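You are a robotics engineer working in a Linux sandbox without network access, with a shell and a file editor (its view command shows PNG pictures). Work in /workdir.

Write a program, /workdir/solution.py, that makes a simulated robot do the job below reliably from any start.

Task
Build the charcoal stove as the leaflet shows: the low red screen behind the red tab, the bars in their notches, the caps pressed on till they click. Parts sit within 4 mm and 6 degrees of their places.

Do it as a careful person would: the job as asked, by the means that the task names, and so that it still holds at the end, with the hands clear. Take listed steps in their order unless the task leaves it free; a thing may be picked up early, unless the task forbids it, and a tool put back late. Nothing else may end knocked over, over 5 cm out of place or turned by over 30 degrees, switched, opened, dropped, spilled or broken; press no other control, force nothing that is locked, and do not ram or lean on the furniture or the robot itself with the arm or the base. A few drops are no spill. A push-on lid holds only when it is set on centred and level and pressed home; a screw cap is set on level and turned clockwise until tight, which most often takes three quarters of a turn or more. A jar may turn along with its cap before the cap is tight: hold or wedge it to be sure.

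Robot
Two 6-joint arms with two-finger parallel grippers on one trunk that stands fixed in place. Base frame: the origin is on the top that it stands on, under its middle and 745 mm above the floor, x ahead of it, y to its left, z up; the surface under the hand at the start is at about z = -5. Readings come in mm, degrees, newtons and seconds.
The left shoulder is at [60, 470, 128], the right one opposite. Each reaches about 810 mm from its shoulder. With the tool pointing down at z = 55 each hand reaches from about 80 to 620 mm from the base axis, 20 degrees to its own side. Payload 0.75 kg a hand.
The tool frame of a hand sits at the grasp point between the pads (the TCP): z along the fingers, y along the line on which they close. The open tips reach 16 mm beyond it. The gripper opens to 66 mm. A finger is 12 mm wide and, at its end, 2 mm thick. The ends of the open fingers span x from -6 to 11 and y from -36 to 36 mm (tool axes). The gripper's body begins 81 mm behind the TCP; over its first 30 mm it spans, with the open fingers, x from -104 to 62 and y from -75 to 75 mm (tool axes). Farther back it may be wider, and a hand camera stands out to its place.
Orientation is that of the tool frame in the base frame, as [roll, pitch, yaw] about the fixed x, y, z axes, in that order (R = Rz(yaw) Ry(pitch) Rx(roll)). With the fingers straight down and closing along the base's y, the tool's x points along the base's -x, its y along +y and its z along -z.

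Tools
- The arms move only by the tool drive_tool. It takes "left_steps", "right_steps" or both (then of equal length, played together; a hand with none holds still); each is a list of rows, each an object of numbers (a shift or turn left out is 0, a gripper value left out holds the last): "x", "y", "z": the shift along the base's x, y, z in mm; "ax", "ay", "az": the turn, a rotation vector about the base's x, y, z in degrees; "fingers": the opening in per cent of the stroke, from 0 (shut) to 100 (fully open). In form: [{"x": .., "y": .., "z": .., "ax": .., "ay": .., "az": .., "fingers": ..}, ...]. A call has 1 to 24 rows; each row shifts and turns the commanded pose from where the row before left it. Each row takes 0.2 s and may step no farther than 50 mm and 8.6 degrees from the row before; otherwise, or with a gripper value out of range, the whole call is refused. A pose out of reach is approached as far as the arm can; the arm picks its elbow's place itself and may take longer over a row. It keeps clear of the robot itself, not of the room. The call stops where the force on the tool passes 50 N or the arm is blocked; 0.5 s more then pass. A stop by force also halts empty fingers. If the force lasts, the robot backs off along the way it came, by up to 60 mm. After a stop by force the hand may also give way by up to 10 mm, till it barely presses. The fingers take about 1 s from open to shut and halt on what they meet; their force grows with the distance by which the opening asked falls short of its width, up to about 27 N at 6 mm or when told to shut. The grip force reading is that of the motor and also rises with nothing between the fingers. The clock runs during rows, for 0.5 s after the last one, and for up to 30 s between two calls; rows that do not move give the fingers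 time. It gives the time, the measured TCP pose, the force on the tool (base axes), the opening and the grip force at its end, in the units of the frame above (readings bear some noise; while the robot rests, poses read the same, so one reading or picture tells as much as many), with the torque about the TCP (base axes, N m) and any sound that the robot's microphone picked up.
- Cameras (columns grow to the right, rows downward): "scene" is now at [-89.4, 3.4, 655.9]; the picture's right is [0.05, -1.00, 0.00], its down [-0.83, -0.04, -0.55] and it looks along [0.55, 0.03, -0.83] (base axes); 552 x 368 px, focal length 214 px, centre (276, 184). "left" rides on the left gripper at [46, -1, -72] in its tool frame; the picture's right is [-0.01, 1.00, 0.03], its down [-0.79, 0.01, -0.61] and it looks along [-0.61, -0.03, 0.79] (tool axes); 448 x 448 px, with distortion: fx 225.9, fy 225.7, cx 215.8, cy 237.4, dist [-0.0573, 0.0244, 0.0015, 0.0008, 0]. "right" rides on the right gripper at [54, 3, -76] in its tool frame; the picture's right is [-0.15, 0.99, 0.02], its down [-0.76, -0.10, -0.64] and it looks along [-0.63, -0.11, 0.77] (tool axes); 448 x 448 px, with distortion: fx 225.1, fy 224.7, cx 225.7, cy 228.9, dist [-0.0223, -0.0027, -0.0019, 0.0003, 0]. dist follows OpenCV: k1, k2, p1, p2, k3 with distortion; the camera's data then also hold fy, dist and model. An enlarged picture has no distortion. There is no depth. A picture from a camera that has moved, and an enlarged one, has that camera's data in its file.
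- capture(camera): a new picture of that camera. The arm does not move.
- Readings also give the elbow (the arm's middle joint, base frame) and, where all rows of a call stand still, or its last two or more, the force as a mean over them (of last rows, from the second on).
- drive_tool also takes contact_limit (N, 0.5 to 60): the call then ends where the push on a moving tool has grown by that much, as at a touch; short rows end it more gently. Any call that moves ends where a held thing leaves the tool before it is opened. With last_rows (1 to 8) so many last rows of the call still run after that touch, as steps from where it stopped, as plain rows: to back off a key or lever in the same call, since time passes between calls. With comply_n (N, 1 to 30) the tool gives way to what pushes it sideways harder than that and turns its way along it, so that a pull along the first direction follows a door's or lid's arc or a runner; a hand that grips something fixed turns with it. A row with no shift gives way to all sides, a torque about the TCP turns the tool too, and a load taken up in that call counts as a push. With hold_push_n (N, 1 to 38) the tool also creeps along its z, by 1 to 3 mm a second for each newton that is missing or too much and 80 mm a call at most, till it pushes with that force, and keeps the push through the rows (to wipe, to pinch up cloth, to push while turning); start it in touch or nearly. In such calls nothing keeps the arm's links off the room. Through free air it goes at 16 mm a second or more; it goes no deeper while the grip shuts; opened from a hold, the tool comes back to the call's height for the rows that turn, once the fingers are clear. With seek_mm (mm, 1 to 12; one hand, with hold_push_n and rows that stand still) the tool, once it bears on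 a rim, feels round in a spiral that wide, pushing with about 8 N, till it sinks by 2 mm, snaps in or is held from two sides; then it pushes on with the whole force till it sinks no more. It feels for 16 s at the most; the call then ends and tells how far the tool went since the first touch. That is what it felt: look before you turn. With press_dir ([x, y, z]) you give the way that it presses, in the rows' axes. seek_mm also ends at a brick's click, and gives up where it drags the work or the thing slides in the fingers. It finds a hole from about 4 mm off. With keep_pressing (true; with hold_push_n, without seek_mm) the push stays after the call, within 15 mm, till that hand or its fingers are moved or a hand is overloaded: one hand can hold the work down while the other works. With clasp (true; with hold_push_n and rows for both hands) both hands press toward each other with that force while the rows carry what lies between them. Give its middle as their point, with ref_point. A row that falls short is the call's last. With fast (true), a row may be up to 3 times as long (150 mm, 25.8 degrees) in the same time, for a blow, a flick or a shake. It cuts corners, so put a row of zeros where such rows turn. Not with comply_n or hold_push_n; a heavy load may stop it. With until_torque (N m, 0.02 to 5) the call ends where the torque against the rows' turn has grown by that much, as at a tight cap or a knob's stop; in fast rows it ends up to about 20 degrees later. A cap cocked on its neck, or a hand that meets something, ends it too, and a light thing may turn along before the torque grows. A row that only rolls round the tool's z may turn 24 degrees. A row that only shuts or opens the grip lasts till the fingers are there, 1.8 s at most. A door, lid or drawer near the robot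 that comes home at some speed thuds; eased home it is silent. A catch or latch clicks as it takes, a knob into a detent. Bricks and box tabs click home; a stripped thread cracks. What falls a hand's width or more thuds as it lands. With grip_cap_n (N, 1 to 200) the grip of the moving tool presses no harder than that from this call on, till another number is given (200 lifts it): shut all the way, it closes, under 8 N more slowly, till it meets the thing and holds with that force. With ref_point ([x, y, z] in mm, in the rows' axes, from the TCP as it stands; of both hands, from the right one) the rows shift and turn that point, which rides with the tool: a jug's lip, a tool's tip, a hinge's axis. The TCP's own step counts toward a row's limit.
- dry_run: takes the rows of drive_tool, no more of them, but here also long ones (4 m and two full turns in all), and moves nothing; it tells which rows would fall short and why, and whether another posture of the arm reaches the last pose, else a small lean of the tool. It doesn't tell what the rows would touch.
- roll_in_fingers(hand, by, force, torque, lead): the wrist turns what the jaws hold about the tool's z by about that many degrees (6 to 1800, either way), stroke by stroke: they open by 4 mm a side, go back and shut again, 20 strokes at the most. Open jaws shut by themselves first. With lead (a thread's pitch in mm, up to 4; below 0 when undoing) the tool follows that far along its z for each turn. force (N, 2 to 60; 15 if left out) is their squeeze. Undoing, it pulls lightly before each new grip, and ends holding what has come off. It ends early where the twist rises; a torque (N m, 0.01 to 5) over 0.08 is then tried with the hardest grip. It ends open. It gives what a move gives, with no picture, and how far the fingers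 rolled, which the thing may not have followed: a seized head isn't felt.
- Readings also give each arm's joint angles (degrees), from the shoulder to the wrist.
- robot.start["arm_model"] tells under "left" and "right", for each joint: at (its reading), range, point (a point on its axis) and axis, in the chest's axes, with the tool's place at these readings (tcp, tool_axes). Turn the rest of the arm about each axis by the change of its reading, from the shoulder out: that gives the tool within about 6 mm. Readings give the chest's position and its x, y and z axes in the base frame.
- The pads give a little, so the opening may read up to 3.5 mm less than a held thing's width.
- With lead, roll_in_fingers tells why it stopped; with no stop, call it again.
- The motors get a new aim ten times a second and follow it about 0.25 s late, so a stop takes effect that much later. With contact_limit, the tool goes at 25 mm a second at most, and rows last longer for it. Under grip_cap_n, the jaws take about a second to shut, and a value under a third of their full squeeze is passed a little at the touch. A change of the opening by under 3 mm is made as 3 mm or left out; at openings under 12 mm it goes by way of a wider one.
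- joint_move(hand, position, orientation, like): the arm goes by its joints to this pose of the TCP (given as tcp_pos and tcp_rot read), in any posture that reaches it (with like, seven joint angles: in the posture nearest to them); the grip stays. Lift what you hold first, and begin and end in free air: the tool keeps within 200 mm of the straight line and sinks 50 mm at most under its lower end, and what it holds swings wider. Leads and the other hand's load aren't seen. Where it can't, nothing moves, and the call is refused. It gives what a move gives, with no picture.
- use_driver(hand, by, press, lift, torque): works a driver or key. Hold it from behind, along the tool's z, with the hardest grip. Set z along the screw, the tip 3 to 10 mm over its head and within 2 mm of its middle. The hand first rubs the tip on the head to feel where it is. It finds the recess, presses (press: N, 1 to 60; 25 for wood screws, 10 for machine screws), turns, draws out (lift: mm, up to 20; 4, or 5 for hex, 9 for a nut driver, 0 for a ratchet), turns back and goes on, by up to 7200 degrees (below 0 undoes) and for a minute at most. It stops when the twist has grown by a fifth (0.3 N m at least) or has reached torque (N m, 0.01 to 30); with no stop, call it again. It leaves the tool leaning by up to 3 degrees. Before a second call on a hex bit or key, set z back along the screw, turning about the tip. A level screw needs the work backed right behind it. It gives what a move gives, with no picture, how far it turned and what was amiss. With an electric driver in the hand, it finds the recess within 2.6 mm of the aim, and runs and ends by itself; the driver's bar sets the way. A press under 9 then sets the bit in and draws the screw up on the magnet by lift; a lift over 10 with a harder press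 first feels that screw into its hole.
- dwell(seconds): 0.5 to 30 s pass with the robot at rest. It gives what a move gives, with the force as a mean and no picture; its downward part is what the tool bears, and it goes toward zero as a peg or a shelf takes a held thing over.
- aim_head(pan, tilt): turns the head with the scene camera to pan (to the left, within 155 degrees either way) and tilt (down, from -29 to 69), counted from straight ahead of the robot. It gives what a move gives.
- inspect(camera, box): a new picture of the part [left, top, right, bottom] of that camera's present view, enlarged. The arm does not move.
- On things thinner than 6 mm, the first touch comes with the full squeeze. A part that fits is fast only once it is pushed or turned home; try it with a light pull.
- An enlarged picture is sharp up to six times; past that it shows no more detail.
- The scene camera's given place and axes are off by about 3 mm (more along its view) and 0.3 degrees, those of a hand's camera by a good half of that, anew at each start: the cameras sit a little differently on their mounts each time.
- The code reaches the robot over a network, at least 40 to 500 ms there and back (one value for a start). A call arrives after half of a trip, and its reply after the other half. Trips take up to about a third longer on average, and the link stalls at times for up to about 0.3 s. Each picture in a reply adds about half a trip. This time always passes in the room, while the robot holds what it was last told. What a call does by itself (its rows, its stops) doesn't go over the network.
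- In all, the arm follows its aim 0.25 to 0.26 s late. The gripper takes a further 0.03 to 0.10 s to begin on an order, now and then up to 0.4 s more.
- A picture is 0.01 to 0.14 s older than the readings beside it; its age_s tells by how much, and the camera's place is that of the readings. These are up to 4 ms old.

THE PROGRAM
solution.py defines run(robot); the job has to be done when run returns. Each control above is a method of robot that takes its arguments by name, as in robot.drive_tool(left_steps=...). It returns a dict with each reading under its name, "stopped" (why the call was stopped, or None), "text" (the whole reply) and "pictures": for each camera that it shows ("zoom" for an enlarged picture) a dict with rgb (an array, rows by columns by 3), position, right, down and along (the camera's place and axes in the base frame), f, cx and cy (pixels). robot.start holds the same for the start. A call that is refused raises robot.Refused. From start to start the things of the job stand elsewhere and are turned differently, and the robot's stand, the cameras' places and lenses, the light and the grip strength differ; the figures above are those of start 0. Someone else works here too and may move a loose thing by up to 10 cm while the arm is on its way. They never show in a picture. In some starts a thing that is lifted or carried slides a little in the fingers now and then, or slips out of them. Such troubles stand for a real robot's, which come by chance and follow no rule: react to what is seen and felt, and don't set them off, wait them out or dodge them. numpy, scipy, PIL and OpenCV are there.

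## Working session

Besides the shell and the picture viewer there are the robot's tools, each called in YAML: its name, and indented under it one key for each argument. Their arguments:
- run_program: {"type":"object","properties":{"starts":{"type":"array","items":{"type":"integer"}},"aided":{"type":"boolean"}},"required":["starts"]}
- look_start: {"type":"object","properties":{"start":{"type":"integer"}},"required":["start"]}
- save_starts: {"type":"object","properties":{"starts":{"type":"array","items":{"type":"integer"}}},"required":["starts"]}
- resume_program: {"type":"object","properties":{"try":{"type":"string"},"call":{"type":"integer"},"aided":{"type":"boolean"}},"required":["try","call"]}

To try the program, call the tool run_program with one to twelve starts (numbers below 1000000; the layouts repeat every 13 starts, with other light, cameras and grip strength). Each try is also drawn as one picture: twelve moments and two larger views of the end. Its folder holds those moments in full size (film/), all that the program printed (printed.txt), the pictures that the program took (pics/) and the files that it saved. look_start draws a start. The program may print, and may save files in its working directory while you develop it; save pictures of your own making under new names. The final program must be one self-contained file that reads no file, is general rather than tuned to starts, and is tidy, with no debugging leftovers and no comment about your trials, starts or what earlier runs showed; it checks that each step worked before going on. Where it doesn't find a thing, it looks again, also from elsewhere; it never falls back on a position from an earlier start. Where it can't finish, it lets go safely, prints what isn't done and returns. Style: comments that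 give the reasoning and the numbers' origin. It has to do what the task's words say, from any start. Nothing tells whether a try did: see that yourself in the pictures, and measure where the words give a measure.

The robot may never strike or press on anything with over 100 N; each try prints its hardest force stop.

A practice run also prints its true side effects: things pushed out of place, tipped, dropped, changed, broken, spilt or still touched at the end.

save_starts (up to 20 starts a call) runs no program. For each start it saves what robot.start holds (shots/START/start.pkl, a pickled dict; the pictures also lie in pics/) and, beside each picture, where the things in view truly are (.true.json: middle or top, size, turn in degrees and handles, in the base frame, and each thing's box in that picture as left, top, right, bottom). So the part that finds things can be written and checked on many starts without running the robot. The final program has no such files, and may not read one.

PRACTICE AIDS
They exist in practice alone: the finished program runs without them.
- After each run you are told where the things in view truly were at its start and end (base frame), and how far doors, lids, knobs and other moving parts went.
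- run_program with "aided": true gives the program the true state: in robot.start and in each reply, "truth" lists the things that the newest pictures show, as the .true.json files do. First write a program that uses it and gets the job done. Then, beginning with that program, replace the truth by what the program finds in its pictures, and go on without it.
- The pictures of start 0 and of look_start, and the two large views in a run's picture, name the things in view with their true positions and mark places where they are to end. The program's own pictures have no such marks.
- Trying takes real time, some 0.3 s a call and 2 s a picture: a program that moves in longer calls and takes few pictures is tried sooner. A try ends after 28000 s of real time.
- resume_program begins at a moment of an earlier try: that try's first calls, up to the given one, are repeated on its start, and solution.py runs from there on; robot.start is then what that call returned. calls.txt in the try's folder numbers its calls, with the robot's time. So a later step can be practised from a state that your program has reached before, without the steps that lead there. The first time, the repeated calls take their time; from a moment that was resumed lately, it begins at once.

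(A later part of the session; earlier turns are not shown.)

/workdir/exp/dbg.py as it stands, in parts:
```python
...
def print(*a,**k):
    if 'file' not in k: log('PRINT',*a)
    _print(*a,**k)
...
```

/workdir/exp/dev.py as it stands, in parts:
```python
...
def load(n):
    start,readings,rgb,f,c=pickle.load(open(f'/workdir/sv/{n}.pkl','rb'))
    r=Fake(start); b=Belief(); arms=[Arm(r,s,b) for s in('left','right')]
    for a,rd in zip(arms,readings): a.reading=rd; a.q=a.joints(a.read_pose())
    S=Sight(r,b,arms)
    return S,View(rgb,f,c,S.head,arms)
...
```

```bash
cd /workdir && cat src/e_vision.py
```

```text
# ----------------------------------------------------------------------------
# Sight: the models' edges are matched with the pictures' edges
# ----------------------------------------------------------------------------
DIRECTIONS = 12  # edge directions that the coarse search tells apart
# The kit's colours: hue, its tolerance, and the least strength.
HUES = {"red": (4, 17, 0.33), "gold": (50, 14, 0.36), "brown": (30, 18, 0.16), "green": (125, 40, 0.06), "blue": (-148, 32, 0.1)}


def direction_of(normals):
    return np.round(np.arctan2(normals[..., 1], normals[..., 0]) / np.pi * DIRECTIONS).astype(int) % DIRECTIONS


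def distances_from(masks):
    """For each mask, every pixel's distance from it, as bytes that count quarter pixels."""
    return np.array([np.uint8(4 * cv2.distanceTransform(np.uint8(~mask), cv2.DIST_L2, 3).clip(0, 63)) for mask in masks])


class View:
    """A picture without distortion. It is valid as long as its camera has not moved."""

    def __init__(self, rgb, f, centre, camera, arms):
        self.rgb, self.f, self.centre, self.camera = rgb, f, np.array(centre) - 0.5, camera
        self.size = np.array(rgb.shape[1::-1])
        self.log = np.log(rgb.astype(np.float32) + 25)  # contrast counts alike in light and shade
        hidden, self.hulls = np.zeros(rgb.shape[:2], np.uint8), []
        for arm in arms:
            solids = arm.solids()
            for solid in solids[:4] if camera is arm.camera else solids:  # its own camera sees the fingers only
                self.hulls.append(ConvexHull(solid).equations)
                if apply(inv(camera.pose), solid)[:, 2].min() > 1:
                    cv2.fillConvexPoly(hidden, cv2.convexHull(self.pixels(solid).clip(-2e4, 2e4).astype(np.int32)), 1)
        self.free = cv2.dilate(hidden, np.ones((9, 9)), borderValue=1) == 0  # away from the arms and the picture's rim

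    def pixels(self, points):
        c = apply(inv(self.camera.pose), points)
        return self.centre + self.f * c[..., :2] / np.maximum(c[..., 2:], 1)

    def on_level(self, pixels, z):
        """Where the rays through these pixels meet the level z."""
        C = self.camera.pose
        rays = np.c_[(pixels - self.centre) / self.f, np.ones(len(pixels))] @ C[:3, :3].T
        return C[:3, 3] + rays * (z - C[2, 3]) / np.minimum(rays[:, 2:], -1e-3)

    def at(self, image, pixels):
        i = (pixels + 0.5).astype(int).clip(0, self.size - 1)
        return image[i[..., 1], i[..., 0]]

    def shows(self, pixels):
        return self.at(self.free, pixels)

    def sees(self, points):
        """Which points are in the picture and not behind an arm."""
        pixels = self.pixels(points)
        seen = ((pixels > 3) & (pixels < self.size - 4)).all(1)
        i = np.flatnonzero(seen & ~self.at(self.free, pixels))
        for faces in self.hulls if len(i) else ():
            seen[i] &= ~behind(faces, points[i], self.camera.pose[:3, 3], 1.5)
        return seen

    def distances(self):
        """For each direction, the distances from the edges that run across it."""
        a = b = 0
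        for channel in cv2.split(cv2.GaussianBlur(self.log, (0, 0), 0.9)):
            gx, gy = cv2.Sobel(channel, -1, 1, 0) / 8, cv2.Sobel(channel, -1, 0, 1) / 8
            a, b = a + gx * gx - gy * gy, b + 2 * gx * gy
        a, b = (cv2.GaussianBlur(m / 3, (0, 0), 0.8) for m in (a, b))
        power, doubled = np.hypot(a, b), np.arctan2(b, a)
        rows, columns = np.indices(power.shape, np.float32, sparse=True)
        gx, gy = np.cos(doubled / 2), np.sin(doubled / 2)
        crest = power > max(6 * np.percentile(power, 40), 0.008 ** 2)  # well above the grain
        for s in (-1, 1):
            crest &= power >= 0.95 * cv2.remap(power, columns + s * gx, rows + s * gy, cv2.INTER_LINEAR)
        return distances_from(crest & (np.cos(doubled - 2 * np.pi * k / DIRECTIONS) > 0.85) for k in range(DIRECTIONS))

    def edge_distance(self, pixels, normals):
        """Pixels from each place to the nearest edge that runs across its normal."""
        i = (pixels + 0.5).astype(int).clip(0, self.size - 1)
        return self.distances[direction_of(normals), i[..., 1], i[..., 0]] / np.float32(4)

    def masks(self):
        """For each of the kit's colours, where it shows."""
        tint = cv2.GaussianBlur(self.log, (0, 0), 1.2)
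        light = tint.mean(2)
        tint -= light[..., None]
        # The table is grey and fills most of the middle: it gives white balance and exposure.
        middle = self.pixels(spots(range(0, 500, 10), range(-300, 500, 10), [0]))
        middle = middle[self.shows(middle)]
        tint -= np.median(self.at(tint, middle), 0)
        light -= np.percentile(self.at(light, middle), 70)
        r, g, b = np.moveaxis(tint, 2, 0)
        hue, strength = np.arctan2(3 ** 0.5 * (g - b), 2 * r - g - b) / DEG, np.sqrt(r * r + g * g + b * b)
        masks = {name: (abs(wrap(hue - centre)) < width) & (strength > least) for name, (centre, width, least) in HUES.items()}
        return dict(masks, plain=strength < 0.17, dark=(strength < 0.2) & (light < -0.3),
                    light=(strength < 0.2) & (light > -0.4), any=self.free)

    def edges_across(self, pixels, normals, reach):
        """Along each normal: the offsets of the edges there, and their strengths from 0 to 1."""
        steps = np.arange(-reach - 1, reach + 1.1, 0.5)
        line = pixels[:, None] + steps[:, None] * normals[:, None]
        tangents = (normals[:, ::-1] * [1, -1])[:, None]
        profile = np.mean([cv2.remap(self.log, (line + a * tangents).astype(np.float32), None, cv2.INTER_CUBIC,
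                                     borderMode=cv2.BORDER_REPLICATE) for a in (-2.1, -0.7, 0.7, 2.1)], axis=0)
        slope = np.sqrt(((profile[:, 2:] - profile[:, :-2]) ** 2).mean(2))
        left, middle, right = slope[:, :-2], slope[:, 1:-1], slope[:, 2:]
        # A crest beside a much stronger one is only the camera's sharpening.
        crest = (middle > left) & (middle >= right) & (middle > 0.4 * ndimage.maximum_filter1d(middle, 9, axis=1))
        offsets = steps[2:-2] + np.where(crest, 0.25 * (left - right) / np.minimum(left - 2 * middle + right, -1e-9), 0)
        return offsets, np.where(crest, middle ** 3 / (middle ** 3 + 0.045 ** 3), 0)


class Trace:
    """The edge points of one thing that one view should show, and how they follow the unknowns."""

    def __init__(self, sight, view, thing, most=700):
        self.view, self.thing, self.sight = view, thing, sight
        shape, T, k = thing.shape, thing.pose, sight.k
        eye = view.camera.pose[:3, 3]
        i = shape.facing(apply(inv(T), eye) / k)
        i = i[view.sees(apply(T, shape.points[i] * k))]
        share = min(1.0, 1.5 * most / max(len(i), 1))
        i = i[:round(len(i) * share)]
        for other in sight.things + ([] if thing in sight.things else [thing]):
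            to_other = inv(other.pose)
            points, local_eye = apply(to_other @ T, shape.points[i] * k) / k, apply(to_other, eye) / k
            hidden = blocked(other.shape.bounds[None], points, local_eye, 1.0)
            hidden[hidden] = blocked(other.shape.boxes, points[hidden], local_eye, -0.05 if other is thing else 0.2)
            i = i[~hidden]
        self.points = apply(T, shape.points[i] * k)
        self.pixels = view.pixels(self.points)
        step = view.pixels(self.points + shape.tangents[i] @ T[:3, :3].T) - self.pixels
        self.normals = unit(step)[:, ::-1] * [1, -1]
        self.lengths = np.linalg.norm(step, axis=1) * EDGE_STEP / share  # pixels of edge that a point stands for
        self.zoom = view.f / np.linalg.norm(self.points - eye, axis=1)  # pixels per mm

    def rates(self, modes):
        """Pixel shifts per mode: points x 2 x modes."""
        index, C = self.sight.belief.index, self.view.camera.pose
        twist = (sum(lever.T @ modes[index[u]] for u, lever in self.thing.levers().items())
                 - sum(lever.T @ modes[index[u]] for u, lever in self.view.camera.levers().items()))
        c = apply(inv(C), self.points)
        A = (C[:3, :2].T - (c[:, :2] / c[:, 2:])[:, :, None] * C[:3, 2]) * (self.view.f / c[:, 2])[:, None, None]
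        rates = np.concatenate([A, np.cross(self.points[:, None], A)], axis=2) @ twist
        growth = (self.points - self.thing.pose[:3, 3]) / self.sight.k
        return rates + (A @ growth[:, :, None]) * modes[index[self.sight.scale]]


class Sight:
    """Takes pictures and corrects the belief by them."""

    def __init__(self, robot, belief, arms):
        self.robot, self.belief, self.arms, self.things = robot, belief, arms, []
        self.scale = belief.reset(Unknown([1.0]), 0.05)
        robot.aim_head(pan=12, tilt=58)  # from here it sees all that the arms can reach
        picture = robot.capture(camera="scene")["pictures"]["scene"]
        self.head = belief.reset(Thing(None, camera_pose(picture)), [3, 3, 6, 0.3, 0.3, 0.3])
        self.names = {self.head: "scene", **{arm.camera: arm.side for arm in arms}}
        self.random = np.random.default_rng(0)

    @property
    def k(self):
        return self.scale.value[0]

    def outline(self, thing):
        return apply(thing.pose, corners(thing.shape.bounds) * self.k)

    def raw_pixels(self, camera, points):
        """Where points lie in the camera's whole picture, and that picture's size."""
        lens = self.robot.start["pictures"][self.names[camera]]
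        c = apply(inv(camera.pose), points)
        return [lens["cx"], lens["cy"]] + lens["f"] * c[:, :2] / np.maximum(c[:, 2:], 1), np.array(lens["rgb"].shape[1::-1])

    def enlarge(self, camera, low, high):
        picture = self.robot.inspect(camera=self.names[camera], box=[int(v) for v in (*low, *high)])["pictures"]["zoom"]
        return View(picture["rgb"], picture["f"], (picture["cx"], picture["cy"]), camera, self.arms)

    def look(self, camera, points, margin=8):
        """An enlarged picture of these points; beyond six times it would show no more."""
        pixels, size = self.raw_pixels(camera, points)
        low, high = (pixels.min(0) - margin).clip(0, size), (pixels.max(0) + margin).clip(0, size)
        half = size / 2 * np.clip(((high - low) / size).max(), 1 / 6, 1)
        middle = ((low + high) / 2).clip(half, size - half)
        return self.enlarge(camera, middle - half, middle + half)

    def close_ups(self, *things):
        points = np.vstack([self.outline(thing) for thing in things])
        return [self.look(camera, points, 10) for camera in self.names]

    def traces(self, views, things, most=700):
        traces = [Trace(self, view, thing, most) for view in views for thing in things]
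        return [t for t in traces if len(t.points) >= 5]

    def other_edges(self, view, things, backdrop=None):
        """The view's edges, without those of these things and of a backdrop."""
        marks = [(direction_of(t.normals), t.pixels) for t in self.traces([view], things, 9999)]
        marks += [(backdrop[0], view.pixels(backdrop[1]))] if backdrop else []
        edges = view.distances == 0
        for (directions, pixels), beside in itertools.product(marks, spots(range(-2, 3), range(-2, 3), [0])[:, :2]):
            if norm(beside) <= 2:
                columns, rows = (pixels + beside + 0.5).astype(int).clip(0, view.size - 1).T
                edges[directions, rows, columns] = False
        return edges

    def backdrop(self, view, parts):
        """The edges that will stay when the parts are gone, as directions and rough places in the room."""
        directions, rows, columns = np.nonzero(self.other_edges(view, parts))
        return directions, view.on_level(np.c_[columns, rows], 20)

    def tally(self, views, things):
        """Lengths in pixels: of the things' edges that the views show in their places, and of all that they should."""
        hits = total = 0.0
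        for t in self.traces(views, things):
            offsets, strengths = t.view.edges_across(t.pixels, t.normals, 4)
            near = abs(offsets) < np.clip(0.4 * t.zoom, 1.1, 2.5)[:, None]
            aligned = t.view.edge_distance(t.pixels, t.normals) < 3.5
            hits += t.lengths @ (((strengths * near).max(1) > 0.2) & aligned)
            total += t.lengths.sum()
        return hits, total

    def match(self, views, things):
        hits, total = self.tally(views, things)
        return hits / max(total, 60.0)  # a few pixels of edge prove nothing

    def search(self, traces, modes):
        """The likeliest of many guesses drawn from the belief, refined by drawing round the best."""
        rates = [t.rates(modes) for t in traces]
        flat = np.concatenate(rates).reshape(-1, modes.shape[1])
        _, doubt, axes = np.linalg.svd(flat / np.sqrt(len(flat) / 2), full_matrices=False)
        axes, doubt = axes[doubt > 0.4], doubt[doubt > 0.4]  # in pixels
        if norm(doubt) < 1.5:
            return np.zeros(modes.shape[1])
        rates = [(r @ axes.T).astype(np.float32) for r in rates]
        total = sum(np.sqrt(t.lengths).sum() for t in traces)
        guesses = self.random.normal(size=(3000, len(doubt))) * self.random.uniform(0.2, 1.6, (3000, 1))
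        for width in np.geomspace(max(norm(doubt) / 4, 1.6), 1.2, 3 + int(np.log2(norm(doubt)))):
            score = -0.003 * (guesses ** 2).sum(1)
            for t, r in zip(traces, rates):
                d = t.view.edge_distance(t.pixels.astype(np.float32) + np.tensordot(guesses.astype(np.float32), r, (1, 2)), t.normals)
                score += 1 / (1 + (d / width) ** 2) @ np.sqrt(t.lengths) / total
            best = guesses[np.argsort(-score)[:40]]
            scatter = self.random.normal(size=(1200, len(doubt))) * self.random.uniform(0.2, 1.2, (1200, 1))
            guesses = np.vstack([best, np.repeat(best, 30, 0) + scatter * np.minimum(width / doubt, 0.6)])
        return best[0] @ axes

    def fit(self, views, things, least=0.45, only=None):
        """Correct the belief so that the things' edges meet the views'.

        Returns the share of edges that then match. Below least, or where it
        would take an unlikely change, the belief stays as it was and 0 is returned.
        """
        belief, saved = self.belief, self.belief.save()
        unknowns = {u: None for item in things + [v.camera for v in views] for u in item.levers()}
        modes = belief.modes(only or [self.scale, *unknowns])
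        traces = self.traces(views, things, 60 + 200 // (len(views) * len(things)))
        if not traces:
            return 0.0
        z = self.search(traces, modes)
        belief.move(modes @ z)
        for reach, widths in ((6, (2.0, 1.4)), (4, (1.4, 1.0)), (3, (0.8, 0.7))):
            traces = self.traces(views, things)
            if not traces:
                belief.restore(saved)
                return 0.0
            J = np.concatenate([np.einsum("na,nam->nm", t.normals, t.rates(modes)) for t in traces])
            offsets, strengths = map(np.concatenate, zip(*[t.view.edges_across(t.pixels, t.normals, reach) for t in traces]))
            # Errors run along an edge: 25 pixels of it count as one measurement,
            # good to half a pixel plus the 0.15 mm by which bevels shift it.
            trust = np.concatenate([np.minimum(t.lengths / 25, 1) / (0.25 + (0.15 * t.zoom) ** 2) for t in traces])
            step = np.zeros(len(z))
            for width in np.repeat(widths, 3):
                pull = strengths * np.exp(-0.5 * ((offsets - (J @ step)[:, None]) / width) ** 2)
                total = pull.sum(1) + 1e-9
                weighted = J.T * (trust * total / (total + 0.2))
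                information = weighted @ J + np.eye(len(z))
                step = np.linalg.solve(information, weighted @ ((pull * offsets).sum(1) / total) - z)
            z = z + step
            belief.move(modes @ step)
        quality = self.match(views, things)
        if quality < least or z @ z > 60:
            debug_fit(self, views, things, quality, z, False)  #DBG
            belief.restore(saved)
            return 0.0
        belief.cov -= modes @ (np.eye(len(z)) - np.linalg.inv(information)) @ modes.T
        debug_fit(self, views, things, quality, z, True)  #DBG
        return quality

    def survey(self, camera, points):
        """The camera's picture, enlarged piece by piece over these points to about a pixel per mm of table."""
        pixels, size = self.raw_pixels(camera, points)
        whole = self.enlarge(camera, (0, 0), size)
        zoom = camera.pose[2, 3] / whole.f
        canvas = cv2.warpAffine(whole.rgb, np.array([[zoom, 0, 0], [0, zoom, 0]]), tuple((size * zoom).astype(int)),
                                flags=cv2.INTER_CUBIC, borderMode=cv2.BORDER_REPLICATE)
        plain = canvas.astype(np.float32)
        low, high, tile = pixels.min(0).clip(0, size), pixels.max(0).clip(0, size), size / zoom
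        low = np.minimum(low, size - tile)
        starts = [np.linspace(a, max(a, b - t), int((b - a) / (t - 3)) + 1) for a, b, t in zip(low, high, tile)]
        for start in itertools.product(*starts):
            piece = self.enlarge(camera, start, start + tile)
            s = zoom * whole.f / piece.f
            M = np.c_[s * np.eye(2), zoom * whole.centre - s * piece.centre]
            rgb = cv2.warpAffine(piece.rgb, M, canvas.shape[1::-1], flags=cv2.INTER_CUBIC, borderMode=cv2.BORDER_REPLICATE)
            inside = cv2.warpAffine(np.ones(piece.free.shape, np.uint8), M, canvas.shape[1::-1], flags=cv2.INTER_NEAREST) > 0
            gain = np.median((plain[inside] + 1) / (rgb[inside] + 1.0), axis=0)  # each piece has its own exposure
            canvas[inside] = (rgb[inside] * gain).clip(0, 255)
        return View(canvas, zoom * whole.f, zoom * whole.centre + 0.5, camera, self.arms)
```

```bash
cd /workdir && cat src/f_find.py; ls exp; ls runs | tail -30; df -h /workdir | tail -1; nproc; free -g
```

```text
# ----------------------------------------------------------------------------
# Finding parts whose places are not known at all
# ----------------------------------------------------------------------------
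WORKTOP = box((-100, 700), (-520, 760), (0, 130))  # where parts are looked for


class Finder:
    """Searches one view: colour proposes places, the model's edges decide."""

    def __init__(self, sight, view, table):
        self.sight, self.view, self.table = sight, view, table

    def proposals(self, shape, rest, k, yaws, area):
        """Scores and poses, best first, for the shape resting so on the table."""
        view, rest = self.view, self.table.pose @ rest
        paint = {colour: points * k @ rest[:3, :3].T for colour, points in shape.paint.items()}
        colour, (anchor, *_) = next(iter(paint.items()))
        stride = 3 if norm(shape.bounds[1]) < 200 or shape is BASE else 5
        seeds = view.on_level(np.argwhere(view.masks[colour][::stride, ::stride])[:, ::-1] * stride, rest[2, 3] + anchor[2])
        seeds = seeds[((seeds > area[0]) & (seeds < area[1]))[:, :2].all(1) & self.untaken(shape, seeds)]
        if yaws is None:  # a step moves the part's ends by about 5 mm
            yaws = np.arange(0, 360 / shape.symmetry, min(10, 300 / abs(shape.bounds[:, :2]).max()))
        found = []
        for yaw in yaws:
            R = turn(Z * yaw)
            places = seeds - R @ anchor
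            for colour, points in paint.items():
                places = places[view.at(view.masks[colour], view.pixels(places[:, None] + points @ R.T)).mean(1) > 0.78]
            # Places within one square of 100 mm show nearly the same edges.
            squares = np.unique(places[:, :2] // 100 @ [1, 100], return_inverse=True)[1]
            for group in (places[squares == i] for i in set(squares)):
                T = pose(group.mean(0), R @ rest[:3, :3])
                i = shape.facing(apply(inv(T), view.camera.pose[:3, 3]) / k, 500)
                if shape in SCREENS:  # in the rack they hide each other's lower parts
                    i = i[shape.points[i, 2] > shape.bounds[1, 2] - 35]
                points = apply(T, shape.points[i[:120]] * k)
                step = view.pixels(points + shape.tangents[i[:120]] @ T[:3, :3].T) - view.pixels(points)
                for n, keep in ((25, 60), (120, 4)):
                    pixels = view.pixels(group[:, None] + points[:n] - T[:3, 3])
                    score = (1 / (1 + (view.edge_distance(pixels, step[:n, ::-1] * [1, -1]) / 3) ** 2)).mean(1)
                    best = np.argsort(-score)[:keep]
                    group, score = group[best], score[best]
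                found += [(s, pose(p, T[:3, :3])) for s, p in zip(score, group)]
        return sorted(found, key=lambda f: -f[0])

    def find(self, shapes, rest, area=WORKTOP, yaws=None, scales=None, least=0.55):
        """The best match for a part that rests so on the table, or None.

        With scales, the kit's scale is sought too.
        """
        sight, belief = self.sight, self.sight.belief
        found = [(score, shape, T, k) for shape in shapes for k in scales or [sight.k]
                 for score, T in self.proposals(shape, rest, k, yaws, area)[:600]]
        tried, best, before = [], (0, None, None), belief.save()
        for _, shape, T, k in sorted(found, key=lambda f: -f[0]):
            if len(tried) < 4 and all(norm(T[:3, 3] - p) > 9 for p in tried) and not self.taken(shape, T):
                tried.append(T[:3, 3])
                sight.scale.value = np.array([k])
                thing = belief.reset(Thing(shape, inv(self.table.pose) @ T, self.table), 0.1)
                belief.loosen(thing, [4, 4, 0.3, 0, 0, 0 if shape is CAP else 3], about=pose(R=T[:3, :3].T))
                quality = sight.fit([self.view], [thing], least, only=None if scales else [thing])
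                if quality > best[0] and not self.taken(shape, thing.pose):
                    best = quality, thing, belief.save()
                belief.restore(before)
        if best[1]:
            belief.restore(best[2])
            sight.things.append(best[1])
            best[1].quality = best[0]  #DBG
        return best[1]

    def untaken(self, shape, points):
        """Which points are clear of the parts of this shape that are known already."""
        return np.all([box_distance(shape.bounds[None] * self.sight.k, apply(inv(other.pose), points)) > 6
                       for other in self.sight.things if other.shape is shape], axis=0)

    def taken(self, shape, T):
        return not self.untaken(shape, apply(T, np.vstack(list(shape.paint.values())) * self.sight.k)).all()


class Hunt:
    """Searches several views at once for a part that may lie anyhow, on anything.

    Random poses are rated by the edges and colour that nothing known accounts
    for, and the best of each neighbourhood are bred further.
    """

    CELL = 5  # pixels to a cell of the depth map

    def __init__(self, sight, views, table, shape, backdrops):
        self.sight, self.views, self.floor, self.shape = sight, views, table.pose[2, 3], shape
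        self.middle = shape.bounds.mean(0) * sight.k
        self.seeds, self.maps = zip(*[self.maps_of(view, backdrops.get(view.camera)) for view in views])

    def maps_of(self, view, backdrop):
        """The unexplained edges' pixels; then the known things' depth, the distances from those edges, and each pixel's worth by colour."""
        sight, colour = self.sight, next(iter(self.shape.paint))
        depth = np.full(view.size[::-1] // self.CELL + 1, np.inf, np.float32)
        # A patch of the right colour that is much larger than the part is something else.
        mask, wide = np.float32(view.masks[colour]), int(1.7 * np.ptp(self.shape.bounds, axis=0).max())
        worth = (cv2.blur(mask, (3, 3)) - np.maximum(0.5, 1.5 * cv2.blur(mask, (wide, wide)))) * (colour in HUES)
        for thing in sight.things:
            points = apply(thing.pose, thing.shape.surface * sight.k)
            columns, rows = (view.pixels(points).clip(0, view.size - 1) // self.CELL).astype(int).T
            np.minimum.at(depth, (rows, columns), apply(inv(view.camera.pose), points)[:, 2])
            for row, column in set(zip(rows * self.CELL, columns * self.CELL)) if thing.shape is self.shape else ():
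                worth[row:row + self.CELL, column:column + self.CELL] = 0
        edges = sight.other_edges(view, sight.things, backdrop)
        edges &= view.free
        return np.argwhere(edges & (cv2.dilate(worth, np.ones((7, 7))) >= 0)), (depth, distances_from(edges), worth)

    def rate(self, centres, R, count, width):
        """Scores of many poses, from so many edge points that may lie off by about this width in pixels."""
        if len(R) > 1000:
            return np.concatenate([self.rate(centres[j:j + 1000], R[j:j + 1000], count, width) for j in range(0, len(R), 1000)])
        shape, i = self.shape, self.shape.exposed[:count]
        local = np.float32(np.vstack([shape.points[i], shape.surface[:count // 3]]) * self.sight.k - self.middle)
        n, scores = len(i), np.zeros(len(R))
        for view, (depth, distances, worth) in zip(self.views, self.maps):
            to_camera = np.float32(inv(view.camera.pose))
            axes, origins = to_camera[:3, :3] @ np.float32(R), np.float32(apply(to_camera, centres))
            x, y, z = (axes[:, a] @ local.T + origins[:, a:a + 1] for a in range(3))
            x, y = x / np.maximum(z, 1), y / np.maximum(z, 1)
            columns, rows = (np.int32(ray * float(view.f) + float(centre + 0.5)).clip(0, size - 1)
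                             for ray, centre, size in zip((x, y), view.centre, view.size.tolist()))
            shown = view.free[rows, columns] & (z < depth[rows // self.CELL, columns // self.CELL] + 12)
            eyes = -np.einsum("nij,ni->nj", axes, origins)
            a, b = (eyes @ normals[i].T > (normals[i] * local[:n]).sum(1) for normals in shape.normals)
            dx, dy, dz = (axes[:, a] @ np.float32(shape.tangents[i].T) for a in range(3))
            dx, dy = dx - x[:, :n] * dz, dy - y[:, :n] * dz
            away = distances[direction_of(np.stack([dy, -dx], -1)), rows[:, :n], columns[:, :n]] / np.float32(4 * width)
            lengths = np.where(shape.outline_only[i], a ^ b, a | b) * shown[:, :n] * np.hypot(dx, dy)
            scores += (lengths * (1 / (1 + away ** 2) - 0.3)).mean(1) + (shown[:, n:] * worth[rows[:, n:], columns[:, n:]]).mean(1)
        return scores

    def scatter(self, view, seeds, area, count=20000):
        """Random poses, mostly level and low down, that each lay one of the part's edges along an edge in the view."""
        shape, k, random = self.shape, self.sight.k, self.sight.random
        heading = np.where(random.random(count) < 0.7, 90 * random.integers(0, 4, count), random.uniform(0, 360, count)) * DEG
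        lean = 90 * np.maximum(random.uniform(-0.5, 1, count), 0) ** 2
        R = (Rotation.from_rotvec(Z * random.uniform(0, 360, (count, 1)), degrees=True).as_matrix()
             @ Rotation.from_rotvec(np.c_[lean * np.cos(heading), lean * np.sin(heading), 0 * lean], degrees=True).as_matrix()
             @ random.choice(shape.rests, count))
        seeds, i = random.choice(seeds, count), random.choice(shape.exposed, count)
        levers, tangents = (np.einsum("nij,nj->ni", R, v) for v in (shape.points[i] * k - self.middle, shape.tangents[i]))
        heights = self.floor + abs(R[:, 2]) @ (shape.bounds[1] * k - self.middle) + 150 * random.random(count) ** 4
        points = view.on_level(seeds[:, :0:-1], (heights + levers[:, 2])[:, None])
        along = direction_of((view.pixels(points + tangents) - view.pixels(points))[:, ::-1] * [1, -1]) == seeds[:, 0]
        keep = along & ((points - levers > area[0]) & (points - levers < area[1]))[:, :2].all(1)
        return (points - levers)[keep], R[keep]

    def poses(self, area):
        """Likely poses, best first."""
        random, eye = self.sight.random, self.views[0].camera.pose[:3, 3]
        size = (self.shape.bounds[1] - self.shape.bounds[0]) * self.sight.k
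        radii = np.hypot(np.roll(size, 1), np.roll(size, 2)) / 2  # about each axis
        batches = []
        for view, seeds, rounds in zip(self.views, self.seeds, (20, 8, 8)):
            spot, reach = view.on_level(seeds[:, :0:-1], self.floor + 50), size.max() / 2 + 100
            seeds = seeds[((spot > area[0] - reach) & (spot < area[1] + reach))[:, :2].all(1)]
            batches += [self.scatter(view, seeds, area) for _ in range(rounds) if len(seeds)]
        if not any(len(R) for _, R in batches):
            return []
        centres, R = map(np.concatenate, zip(*batches))
        scores = self.rate(centres, R, 45, 5)
        for width, keep in zip(np.geomspace(6, 1.5, 14), np.geomspace(400, 8, 14).astype(int)):
            order = np.argsort(-scores)
            kinds = np.c_[centres // 25, np.round(R[:, :, 2])][order]
            best = order[np.sort(np.unique(kinds @ random.random(6), return_index=True)[1])[:keep]]
            brood = 8000 // len(best)
            noise = random.normal(size=(len(best), brood, 7)) * width * (random.random((len(best), brood, 7)) < 0.4)
            noise *= np.linspace(0, 1.5, brood)[:, None]  # the first of a brood is its parent
            noise, R, centres = noise.reshape(-1, 7), np.repeat(R[best], brood, 0), np.repeat(centres[best], brood, 0)
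            centres = centres + np.einsum("nij,nj->ni", R, noise[:, :3] * (0.7 + size / 120)) + 2 * noise[:, 6:] * unit(centres - eye)
            R = R @ Rotation.from_rotvec(noise[:, 3:6] / radii).as_matrix()
            scores = self.rate(centres, R, int(40 + 250 / width), width)
            fittest = scores.reshape(-1, brood).argmax(1) + brood * np.arange(len(best))
            centres, R, scores = centres[fittest], R[fittest], scores[fittest]
        self.scores = np.sort(scores)[::-1]  #DBG
        return [pose(centres[i], R[i]) @ pose(-self.middle) for i in np.argsort(-scores)]

    def possible(self, T):
        """Whether the part can be there without passing through the table or a known thing."""
        k = self.sight.k
        points = apply(T, self.shape.surface[:400] * k)
        gaps = np.min([box_distance(t.shape.boxes * k, apply(inv(t.pose), points)) for t in self.sight.things], axis=0)
        return ((gaps < -0.5) | (points[:, 2] < self.floor - 4)).mean() < 0.2 and (gaps < 1).mean() < 0.7

    def verified(self, views, poses, least):
        """The poses that can be fitted to the views, by the length of edge that speaks for them less that against."""
        sight, belief, middle = self.sight, self.sight.belief, pose(self.middle)
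        found, before = [], belief.save()
        for T in poses:
            part = belief.reset(Thing(self.shape, T), [1, 1, 1, 2, 2, 2], about=middle)
            belief.unsettle(part)
            if self.possible(T) and sight.fit(views, [part], least, only=[part]) and self.possible(part.pose):
                hits, total = sight.tally(views, [part])
                found.append((2 * hits - total * (1 - 0.04 * part.pose[2, 2]), part.pose))  # in doubt it is upright
                log("  candidate", self.shape.name, apply(part.pose, middle[:3, 3]), part.pose[:3, 2], round(total), hits / total)  #DBG
            belief.restore(before)
        return [T for _, T in sorted(found, key=lambda f: -f[0])]

    def find(self, area, hints):
        """The part's pose or None. Close-ups confirm it, and tell which way up it is."""
        middle = pose(self.shape.points[self.shape.exposed].mean(0) * self.sight.k)
        for T in self.verified(self.views, hints + self.poses(area), 0.5)[:3]:
            twins = [T @ middle @ pose(R=turn(axis * 180)) @ inv(middle) for axis in (0 * X, X)]
            for found in self.verified(self.sight.close_ups(Thing(self.shape, T)), twins, 0.74 if self.shape is CAP else 0.66):
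                return found
        return None


cams0.pkl
cb.pkl
crop_stock.py
d1.py
d2.py
dbg.py
dev.py
e1.py
e10.py
e11.py
e2.py
e3.py
e4.py
e5.py
e6.py
e7.py
e8.py
e9.py
find_test.py
ft.sh
hover.py
hunt_test.py
inject.py
lagdata.py
ld.py
lib0.py
mem.py
mem2.py
obs.pkl
offline.py
plan_test.py
poses0.pkl
slides.py
t1.py
t10.py
t11.py
t12.py
t2.py
t20.py
t21.py
t22.py
t3.py
t30.py
t31.py
t32.py
t33.py
t4.py
t5.py
t6.py
t7.py
t8.py
t9.py
why.py
why2.py
024_start20
024_start21
024_start22
024_start23
024_start24
024_start25
025_start26
025_start27
025_start28
025_start29
025_start30
025_start31
025_start32
025_start33
025_start34
025_start35
025_start36
025_start37
026_start38
026_start39
026_start40
026_start41
026_start42
026_start43
026_start44
026_start45
026_start46
026_start47
026_start48
026_start49
/dev/vda        252G   44G   38G  54% /
2
               total        used        free      shared  buff/cache   available
Mem:               3           0           3           0           0           3
Swap:              0           0           0
```

```bash
cd /workdir && cat ed.py exp/ld.py exp/why.py exp/why2.py exp/plan_test.py; cat exp/pt.sh pt.sh 2>/dev/null
```

```text
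def _p(f): return f if '/' in f or f.endswith('.py') else f'/workdir/src/{f}.py'
def sub(f,a,b,n=1):
    f=_p(f); s=open(f).read(); assert s.count(a)>=1,(f,a); open(f,'w').write(s.replace(a,b,n))
def span(f,a,b,new):
    f=_p(f); s=open(f).read(); i=s.index(a); j=s.index(b,i) if b else len(s); open(f,'w').write(s[:i]+new+s[j:])
import sys,types,pickle
def load_src(path):
    src=open(path).read()
    m=types.ModuleType('<run_path>'); sys.modules['<run_path>']=m; m.__dict__['__name__']='<run_path>'
    exec(compile(src,path,'exec'),m.__dict__)
    m.DBG['save']=False; m.DBG['record']=False
    m.log=lambda *a: m._print(*a)
    return m
def relink(m,job):
    by={s.name:s for s in (m.BASE,m.BOARD,m.GRATE,m.POST,m.CAP,m.BAR,*m.SCREENS)}
    for t in list(job.belief.index)+job.seats:
        if getattr(t,'shape',None): t.shape=by.get(t.shape.name,t.shape)
def stock(m,path):
    job,suspect,vs,truths=pickle.load(open(path,'rb')); relink(m,job)
    views=[m.View(*v,job.arms) for v in vs]
    return job,suspect,views,truths
from ld import *
import time,glob,os
m=load_src('/workdir/solution.py'); globals().update({k:v for k,v in m.__dict__.items() if not k.startswith('__')}); print=m._print
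for a in sys.argv[1:]:
    run,n=a.split(':')
    job,*_=pickle.load(open(f'/workdir/runs/{run}/stock{n}.pkl','rb')); relink(m,job); job.mishaps.clear()
    seat=job.vacant()[0]; t=time.time()
    for p in job.parts(seat.shape):
        if all(s.part is not p for s in job.seats):
            job.settle(p); B=inv(job.base.pose)@p.pose
            print(a,p.shape.name,'in base',B[:3,3],B[:3,0],B[:3,2],'depth',job.depth_of(p),p in job.strays)
    try: job.plan(seat)
    except Trouble as e: print(e)
    print(round(time.time()-t),'s')
from ld import *
import time,glob,os
m=load_src('/workdir/solution.py'); globals().update({k:v for k,v in m.__dict__.items() if not k.startswith('__')}); print=m._print
for a in sys.argv[1:]:
    run,n=a.split(':')
    job,*_=pickle.load(open(f'/workdir/runs/{run}/stock{n}.pkl','rb')); relink(m,job); job.mishaps.clear()
    seat=job.vacant()[0]
    for p in job.parts(seat.shape):
        if all(s.part is not p for s in job.seats):
            for arm in job.arms:
                room=job.room(arm,p)
                print(a,p.pose[:3,3],arm.side,sorted({(int(g.tilt),int(g.point[0])) for g in grasps(p.shape) if best_hold(room,p.shape,g,p.pose,22)}))
    if p.shape is CAP:
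      for st in job.way_stations(CAP)[0::3]:
        print(st.pose[:3,3],st.pose[:3,2],[sorted({int(g.tilt) for g in grasps(CAP)[::4] if best_hold(job.room(arm),CAP,g,st.pose,20)}) for arm in job.arms[:1]])
exec(open('/workdir/exp/dev.py').read())
np.set_printoptions(precision=1,suppress=True,linewidth=200)
def log(*a):
    if a[0]=="NOWAY" or a[0]=="ROUTE" and a[1]<25: print(*a)
def debug_move(*a): pass
def job_for(n):
    start,readings,rgb,f,c=pickle.load(open(f'/workdir/sv/{n}.pkl','rb'))
    job=Builder(Fake(start))
    for a,rd in zip(job.arms,readings): a.reading=dict(rd); a.q=a.aim=a.joints(a.read_pose())
    v=job.overview=View(rgb,f,c,job.sight.head,job.arms)
    def cal(arm,marks): job.v=getattr(job,'v',[])+[len(list(itertools.islice(job.vantages(arm,job.base.pose[:3,3]),25)))]
    job.survey=lambda:[v]; job.calibrate=cal; job.sight.look=lambda *a:v
    for a in job.arms:
        def follow(path,touching=False,a=a): a.q=a.aim=path[-1]; a.rows=len(path)
        def fingers(o,wait=1,a=a): a.reading[a.side+'_grip_width']=o
        a.follow,a.fingers=follow,fingers
    for a in job.arms: job.park(a)
    job.prepare()
    return job
def pretend(job,seat,cost,arm,start,h0,goal,h1):
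    k=job.k; part=start.part
    job.travel(arm,part.pose@h0.back); arm.fingers(h0.grasp.width*k); arm.straight(part.pose@h0.tool); lift=start.entry+16
    part.value,part.parent,arm.load=inv(h0.tool),arm,part; arm.straight(shifted(arm.pose,Z*lift))
    G=job.above(arm,goal,h1,0); job.travel(arm,shifted(G,Z*(goal.entry+20))); rows=arm.rows; arm.straight(G); o=arm.outreach(arm.q)
    job.let_go(arm,h1); goal.part=part
    return f"{part.shape.name[0]}{'' if goal is seat else '*'}:{arm.side[0].upper()}{h1.grasp.tilt}"+(f'x{h1.grasp.point[0]:.0f}' if h1.grasp.point[0] else '')+(f'({cost:.1f})' if cost>2.5 else '')
if __name__=='__main__':
  for n in map(int,sys.argv[1:]):
    job=job_for(n); out=[]; t=time.time()
    try:
        for seat in job.seats:
            for i in range(4):
                if seat.part: break
                out.append(pretend(job,seat,*job.plan(seat)))
    except Trouble as e: out.append(f'TROUBLE {seat.name}: {e}')
    print(n,len(job.sight.things),job.v,f'{time.time()-t:.0f}s',' '.join(out),flush=True)
export OMP_NUM_THREADS=1 OPENBLAS_NUM_THREADS=1
cd /workdir; (python3 exp/plan_test.py 0 1 2 3 4 5 6 > /tmp/p1.txt 2>&1 &  python3 exp/plan_test.py 7 8 9 10 11 12 > /tmp/p2.txt 2>&1; wait; tail -n 14 /tmp/p1.txt /tmp/p2.txt)
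```

```bash
cd /workdir && awk -F'[][]' '$2>=712 && $2<=765' runs/026_start47/log.txt | grep -v "stock \|candidate\|fit#" | cut -c1-190 | head -70
```

```text
[712] mv l n=30 [-145.5 -356.6 -318.4] err [-2.6 2.9 0.9] [0.2 0.3 -0.1] F [-0. -1. 4.] w 65.8
[713] seen [2.4 0.4 -1.4 2.5 -0.9 -0.2] est-true [-0.3 -1.3 -2.7] yaw -0.2 tilt 2.7/0
[715] mv l n=4 [1.9 -7.6 -14.5] err [1.4 1.6 -0.4] [0.1 -0. 0.4] F [0. -2. 4.] w 26.9
[716] mv l n=3 [-0.7 -6. -19.1] err [-1.3 2.2 3.8] [0.2 0.2 0.] F [-1. 8. 2.] w 26.9
[717] mv l n=4 [1.3 -2.1 -3.8] err [0.3 0.8 3.7] [-0.1 -0. -0.2] F [-1. 9. 3.] w 26.9
[718] mv l n=4 [-0.3 -0.8 -3.7] err [-0.9 0.8 3.7] [0.2 0.1 -0.2] F [-2. 11. 3.] w 26.9
[719] grip 11.9 12.4 32.7 [-0.7 -0.3 -3.8 -0.2 0. -0.1]
[720] STOP 1154.2 stopped in row 4 (left hand): the held thing left the tool; the commanded pose is now the measured one
[722] mv l n=3 [-1.5 7.5 32.3] err [-0.1 0.6 -5.4] [0.4 0.1 0.2] F [-0. -2. -6.] w 25.9
[722] PRINT Setback: stopped in row 4 (left hand): the held thing left the tool; the commanded pose is now the measured one
[725] mv l n=37 [144.8 357.9 303.9] err [4.1 2. 1.3] [-0.5 0.1 0.5] F [3. 3. 4.] w 25.9
[746] time 1171.3 1404.07 151.27
[749] hunted bar [112.3 0.6 -1.9] [0.2 -0. 1.] est-true [-2.5 1.5 -0.9] yaw -0.1 tilt 11.3/0
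[749] plan back bar -> back bar left [112. 1. -2.] 0 [0. 0. 6.6] -12 2.72
[751] mv l n=28 [-140.2 -357.4 -320.7] err [-1.9 0.7 0.9] [-0.2 -0.4 -0.3] F [-0. -2. 4.] w 66.1
[752] seen [0.3 1. -1.7 2.4 -0.7 -0.1] est-true [-2.1 1.4 -2.6] yaw -0.0 tilt 8.9/0
[754] mv l n=3 [-1.8 -2.3 -15.1] err [-2.8 -0.6 -0.] [0.2 -0.2 -0.5] F [0. 1. 3.] w 25.9
[755] mv l n=3 [-0.4 -3.6 -19.2] err [0.6 0. 2.6] [-0.3 -0.5 0.] F [1. 2. 8.] w 25.9
[756] mv l n=4 [-0.6 -0. -2.6] err [2.4 -0. 2.7] [-0.3 -0.1 0.5] F [2. 1. 14.] w 25.5
[757] mv l n=4 [-2.4 0. -2.7] err [2. 0.5 2.5] [-0.1 0. 0.3] F [1. 2. 14.] w 25.5
[758] grip 11.9 12.4 33.4 [-1.2 2.3 -2.1 -0.2 -0.4 0.]
[759] STOP 1211.6 stopped in row 3 (left hand): the held thing left the tool; the commanded pose is now the measured one
[761] mv l n=3 [5.1 7.1 31.6] err [-0.8 0.8 -5.3] [0.5 0.1 0.4] F [-1. -0. -7.] w 25.9
[761] PRINT Setback: stopped in row 3 (left hand): the held thing left the tool; the commanded pose is now the measured one
[763] mv l n=28 [135.2 356.3 308.9] err [6.7 3.4 5.2] [-0.2 -0.4 0.7] F [5. 4. 5.] w 25.9
```

```bash
cd /workdir && grep -n "PRINT\|INJECT\|hunted\|plan " runs/026_start47/log.txt | cut -c1-170 | tail -32; ls runs/026_start47/dbg | grep stock | tr '\n' ' '; cat exp/crop_stock.py
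```

```text
211:[225] plan left grate -> left grate left [281. 465. -2.] 0 [0 0 29] 0 0.5
234:[249] plan back left post -> way station right [447. -309. 8.] 16 [0 0 70] 0 0.0
255:[275] plan back left post -> back left post left [149. -3. -2.] 16 [0 0 70] 0 0.0
289:[313] plan back right post -> back right post right [445. -245. 8.] 16 [0 0 70] -38 5.9
314:[343] plan front left post -> way station right [443. -181. 8.] 16 [0 0 70] 0 0.0
334:[366] plan front left post -> front left post left [149. -1. -2.] 16 [0 0 70] 0 0.0
359:[395] plan front right post -> front right post right [441. -117. 8.] 16 [0 0 70] -12 0.27
381:[421] plan back tall screen -> back tall screen left [539. 419. 10.] 16 [0. 0. 73.] 22 1.81
417:[460] plan right notched screen -> right notched screen left [500. 408. 10.] 16 [0. 0. 73.] 38 4.94
472:[519] plan left notched screen -> left notched screen left [576. 430. 10.] 16 [0. 0. 73.] 12 0.16
509:[560] plan front low screen -> front low screen left [462. 396. 10.] 16 [0. 0. 28.] 0 0.67
547:[600] plan back bar -> way station right [193. -243. 17.] 2 [0. 0. 6.6] -12 0.57
557:[613] INJECT bar 7 [221.8 -127.7 170.1]
559:[616] PRINT Setback: injected drop
590:[642] hunted bar [216.8 -198.4 17.3] [0. 0. 1.] est-true [-1.1 1.6 0.5] yaw -0.5 tilt 0.6/0
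591:[642] plan back bar -> way station right [287. -232. 16.] 2 [0. 0. 6.] 0 0.31
601:[651] INJECT bar 6 [200.3 -212.5 279.6]
603:[654] PRINT Setback: injected drop
632:[680] hunted bar [266.5 -218. 16.6] [-0.1 -0. 1.] est-true [-0.8 0.9 -0.2] yaw -0.1 tilt 3.3/0
633:[680] plan back bar -> way station right [267. -218. 17.] 2 [0. 0. 6.6] 12 0.59
657:[706] plan back bar -> back bar left [115. -2. -2.] 0 [0. 0. 6.6] -12 0.94
669:[722] PRINT Setback: stopped in row 4 (left hand): the held thing left the tool; the commanded pose is now the measured one
698:[749] hunted bar [112.3 0.6 -1.9] [0.2 -0. 1.] est-true [-2.5 1.5 -0.9] yaw -0.1 tilt 11.3/0
699:[749] plan back bar -> back bar left [112. 1. -2.] 0 [0. 0. 6.6] -12 2.72
710:[761] PRINT Setback: stopped in row 3 (left hand): the held thing left the tool; the commanded pose is now the measured one
742:[787] hunted bar [113.7 0.4 -1.7] [0.2 -0. 1.] est-true [-2.2 1.3 -0.6] yaw -0.0 tilt 10.9/0
743:[787] plan back bar -> back bar left [114. 0. -2.] 0 [0. 0. 6.6] 12 3.0
767:[814] PRINT Setback: no bar is within reach
787:[836] PRINT Setback: no bar is within reach
806:[856] PRINT Setback: no bar is within reach
825:[876] PRINT Setback: no bar is within reach
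826:[876] PRINT Not done: middle bar, front bar, back left cap, back right cap, front left cap, front right cap
stock123_left.jpg stock123_right.jpg stock123_scene.jpg stock160_left.jpg stock160_right.jpg stock160_scene.jpg stock222_left.jpg stock222_right.jpg stock222_scene.jpg stock639_left.jpg stock639_right.jpg stock639_scene.jpg stock677_left.jpg stock677_right.jpg stock677_scene.jpg stock746_left.jpg stock746_right.jpg stock746_scene.jpg stock784_left.jpg stock784_right.jpg stock784_scene.jpg stock836_left.jpg stock836_right.jpg stock836_scene.jpg stock856_left.jpg stock856_right.jpg stock856_scene.jpg stock876_left.jpg stock876_right.jpg stock876_scene.jpg stock88_left.jpg stock88_right.jpg stock88_scene.jpg # usage: crop_stock.py stock.pkl x y z [half_mm]
from ld import *
import cv2,numpy as np
from PIL import Image
m=load_src('/workdir/solution.py')
job,suspect,views,truths=stock(m,sys.argv[1]); p=np.array([float(v) for v in sys.argv[2:5]]); h=float(sys.argv[5]) if len(sys.argv)>5 else 100
ims=[]
for v in views:
    c=v.pixels(p[None])[0]; r=h*v.f/m.norm(p-v.camera.pose[:3,3])
    s=250/r; M=np.array([[s,0,250-s*c[0]],[0,s,250-s*c[1]]])
    ims.append(cv2.warpAffine(v.rgb,M,(500,500),flags=cv2.INTER_CUBIC)[80:420])
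Image.fromarray(np.hstack(ims)).save('/tmp/a.png')
```

```bash
cd /workdir/exp && OMP_NUM_THREADS=1 python3 crop_stock.py ../runs/026_start47/stock746.pkl 112 0 0 170; awk -F'[][]' '$2>=787 && $2<=800' ../runs/026_start47/log.txt | grep -v "stock \|candidate\|fit#" | cut -c1-190 | head -20
```

```text
[787] hunted bar [113.7 0.4 -1.7] [0.2 -0. 1.] est-true [-2.2 1.3 -0.6] yaw -0.0 tilt 10.9/0
[787] plan back bar -> back bar left [114. 0. -2.] 0 [0. 0. 6.6] 12 3.0
[789] mv l n=29 [-148.5 -370.4 -324.1] err [-2. -2.6 0.6] [-1. -0.6 -0.4] F [-0. 3. 2.] w 66.1
[790] seen [1.1 1.1 -1.3 3.2 -0.5 0.] est-true [-1.8 0.3 -2.1] yaw 0.1 tilt 7.8/0
[792] mv l n=3 [1.8 1.5 -10.1] err [-0.4 0.6 0.7] [0. 0. -0.2] F [0. -3. 4.] w 25.9
[793] mv l n=3 [1.5 -0.8 -20.6] err [-0.5 0.5 0.3] [0. 0. -0.2] F [1. -4. 9.] w 25.9
[794] grip 11.9 12.39 33.2 [0.7 4.8 0.1 -0.2 -0.2 -0.3]
[795] mv lT n=3 [-0. -0. 16.] err [-0.8 -0.2 -6.2] [0.4 -0.1 0.3] F [1. -10. -7.] w 11.9
[797] mv l n=23 [290.9 107. 150.9] err [0.3 -2.2 -5.2] [-0.7 -0.1 0.3] F [-4. 2. -1.] w 11.9
[800] inhand [-1.4 -0.5 -0.2 -2.4 -0.5 -0.6] [0.3 0.1 0.3 0.3 0.1 0.2] misfit [0.7 -4. 27.7 0.3 -4.1 22.1] est-true [-0.9 1.7 -1.5] yaw -0.4 tilt 2.7/1
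```

View /tmp/a.png

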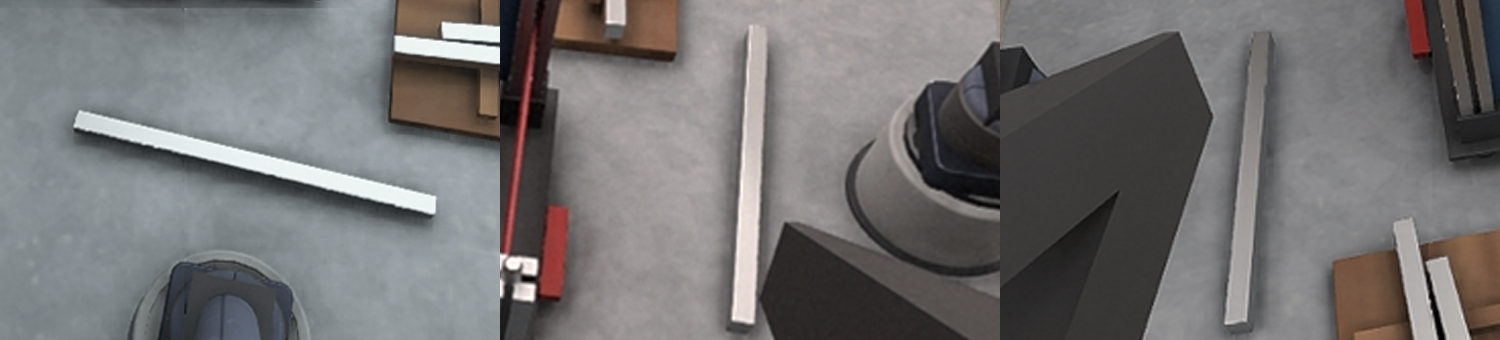

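```bash
cd /workdir && python3 - <<'E'
import pickle
mv=pickle.load(open('runs/026_start47/moves.pkl','rb'))
for n,k,r in mv:
    if n in (718,719,720,757,758,759,793,794,795):
        print(n,[{a:round(b,1) for a,b in row.items()} for row in k['left_steps']][:2],len(k['left_steps']))
        print('   ',r['left_tcp_pos'],r['left_tcp_rot'],r['left_grip_width'],r['left_grasp_force'],r['left_force'],r['time_s'],r['text'].split('head pan')[-1][20:])
E
grep -h "left the tool" runs/02[456]*/log.txt | grep STOP | cut -c1-60 | awk '{print $7}' | sort -n | tr '\n' ' '; cat exp/slides.py
```

```text
718 [{'x': -3.0, 'y': 2.4, 'z': 14.8, 'ax': -0.6, 'ay': 0.0, 'az': -0.2}, {'x': -0.4, 'y': 1.1, 'z': 3.9, 'ax': 0.0, 'ay': 0.0, 'az': 0.1}] 5
    [111.3, -4.3, 16.5] [177.4, 13.8, 88.9] 26.9 0.1 [-2.0, 11.1, 2.8] 1150.8 
719 [{'fingers': 0.0}, {'x': 0}] 2
    [111.7, -5.0, 16.7] [177.2, 14.0, 89.2] 11.9 32.7 [0.0, 5.7, 2.5] 1152.1 
720 [{'x': -2.7, 'y': -2.1, 'z': 21.8, 'ax': -1.3, 'ay': -0.2, 'az': -0.3}, {'x': 0.1, 'y': -0.1, 'z': 5.5, 'ax': -0.1, 'ay': -0.1, 'az': 0.1}] 4
    [113.1, -4.6, 36.1] [177.0, 14.1, 89.2] 0.0 25.5 [0.4, 3.5, -1.6] 1154.2 
stopped in row 4 (left hand): the held thing left the tool; the commanded pose is now the measured one
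757 [{'x': 3.7, 'y': -4.2, 'z': 19.9, 'ax': -1.6, 'ay': -0.5, 'az': 0.2}, {'x': 1.0, 'y': 1.5, 'z': 4.4, 'ax': 0.1, 'ay': -0.0, 'az': -0.3}] 5
    [117.3, 0.4, 17.5] [-171.3, 13.3, 91.3] 25.5 0.0 [1.3, 2.4, 14.3] 1208.1 
758 [{'fingers': 0.0}, {'x': 0}] 2
    [118.0, -0.9, 16.9] [-171.5, 13.6, 91.0] 11.9 33.4 [-0.1, 2.3, 8.8] 1209.6 
759 [{'x': 4.4, 'y': -7.1, 'z': 26.8, 'ax': -2.3, 'ay': -0.5, 'az': 0.4}, {'x': 0.2, 'y': -0.5, 'z': 7.9, 'ax': -0.2, 'ay': -0.1, 'az': -0.1}] 3
    [118.4, -2.9, 31.4] [-171.6, 13.5, 90.8] 0.0 25.5 [-1.5, 4.6, -0.4] 1211.6 
stopped in row 3 (left hand): the held thing left the tool; the commanded pose is now the measured one
793 [{'x': 0.1, 'y': -0.0, 'z': -6.8, 'ax': 0.0, 'ay': 0.1, 'az': 0.3}, {'x': 0.6, 'y': -0.2, 'z': -6.9, 'ax': -0.0, 'ay': 0.0, 'az': -0.2}] 4
    [114.5, -6.8, 14.1] [-172.7, -10.5, 87.3] 25.9 0.1 [0.6, -3.7, 9.3] 1261.4 
794 [{'fingers': 0.0}, {'x': 0}] 2
    [119.8, -6.8, 13.3] [-173.0, -10.3, 87.8] 11.9 33.2 [2.6, -5.1, 7.7] 1262.8 
795 [{'x': 2.8, 'y': -6.1, 'z': 23.3, 'ax': -2.3, 'ay': -0.5, 'az': 0.0}, {'x': 1.7, 'y': 0.1, 'z': 5.1, 'ax': -0.1, 'ay': -0.1, 'az': 0.4}] 4
    [118.9, -7.1, 23.1] [-173.1, -10.7, 88.1] 11.9 33.1 [1.2, -9.9, -6.6] 1264.3 
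1 3 4 4 4 4 5 5 6 6 8 10 19 import re,glob,sys
import numpy as np
for d in sorted(sum([glob.glob(f'/workdir/runs/{p}_start*') for p in sys.argv[1:]],[])):
    name='';out=[];first=True
    for l in (open(d+'/log.txt') if glob.glob(d+'/log.txt') else []):
        if ' plan ' in l: name=l.split('plan ')[1].split(' ->')[0]; first=True
        if ' inhand ' in l:
            v=np.array(re.search(r'inhand \[(.*?)\]',l).group(1).split(),float)
            if abs(v[:3]).max()>2.5 or abs(v[3:]).max()>5: out.append(f"{l.split()[0]}{name.split()[-1]}{'*' if first else ''} {v[0]},{v[2]},{v[4]}")
            first=False
        if 'STOP' in l: out.append(f"{l.split()[0]}DROP {name.split()[-1]}")
    print(d[-10:],' | '.join(out[:14]))
```

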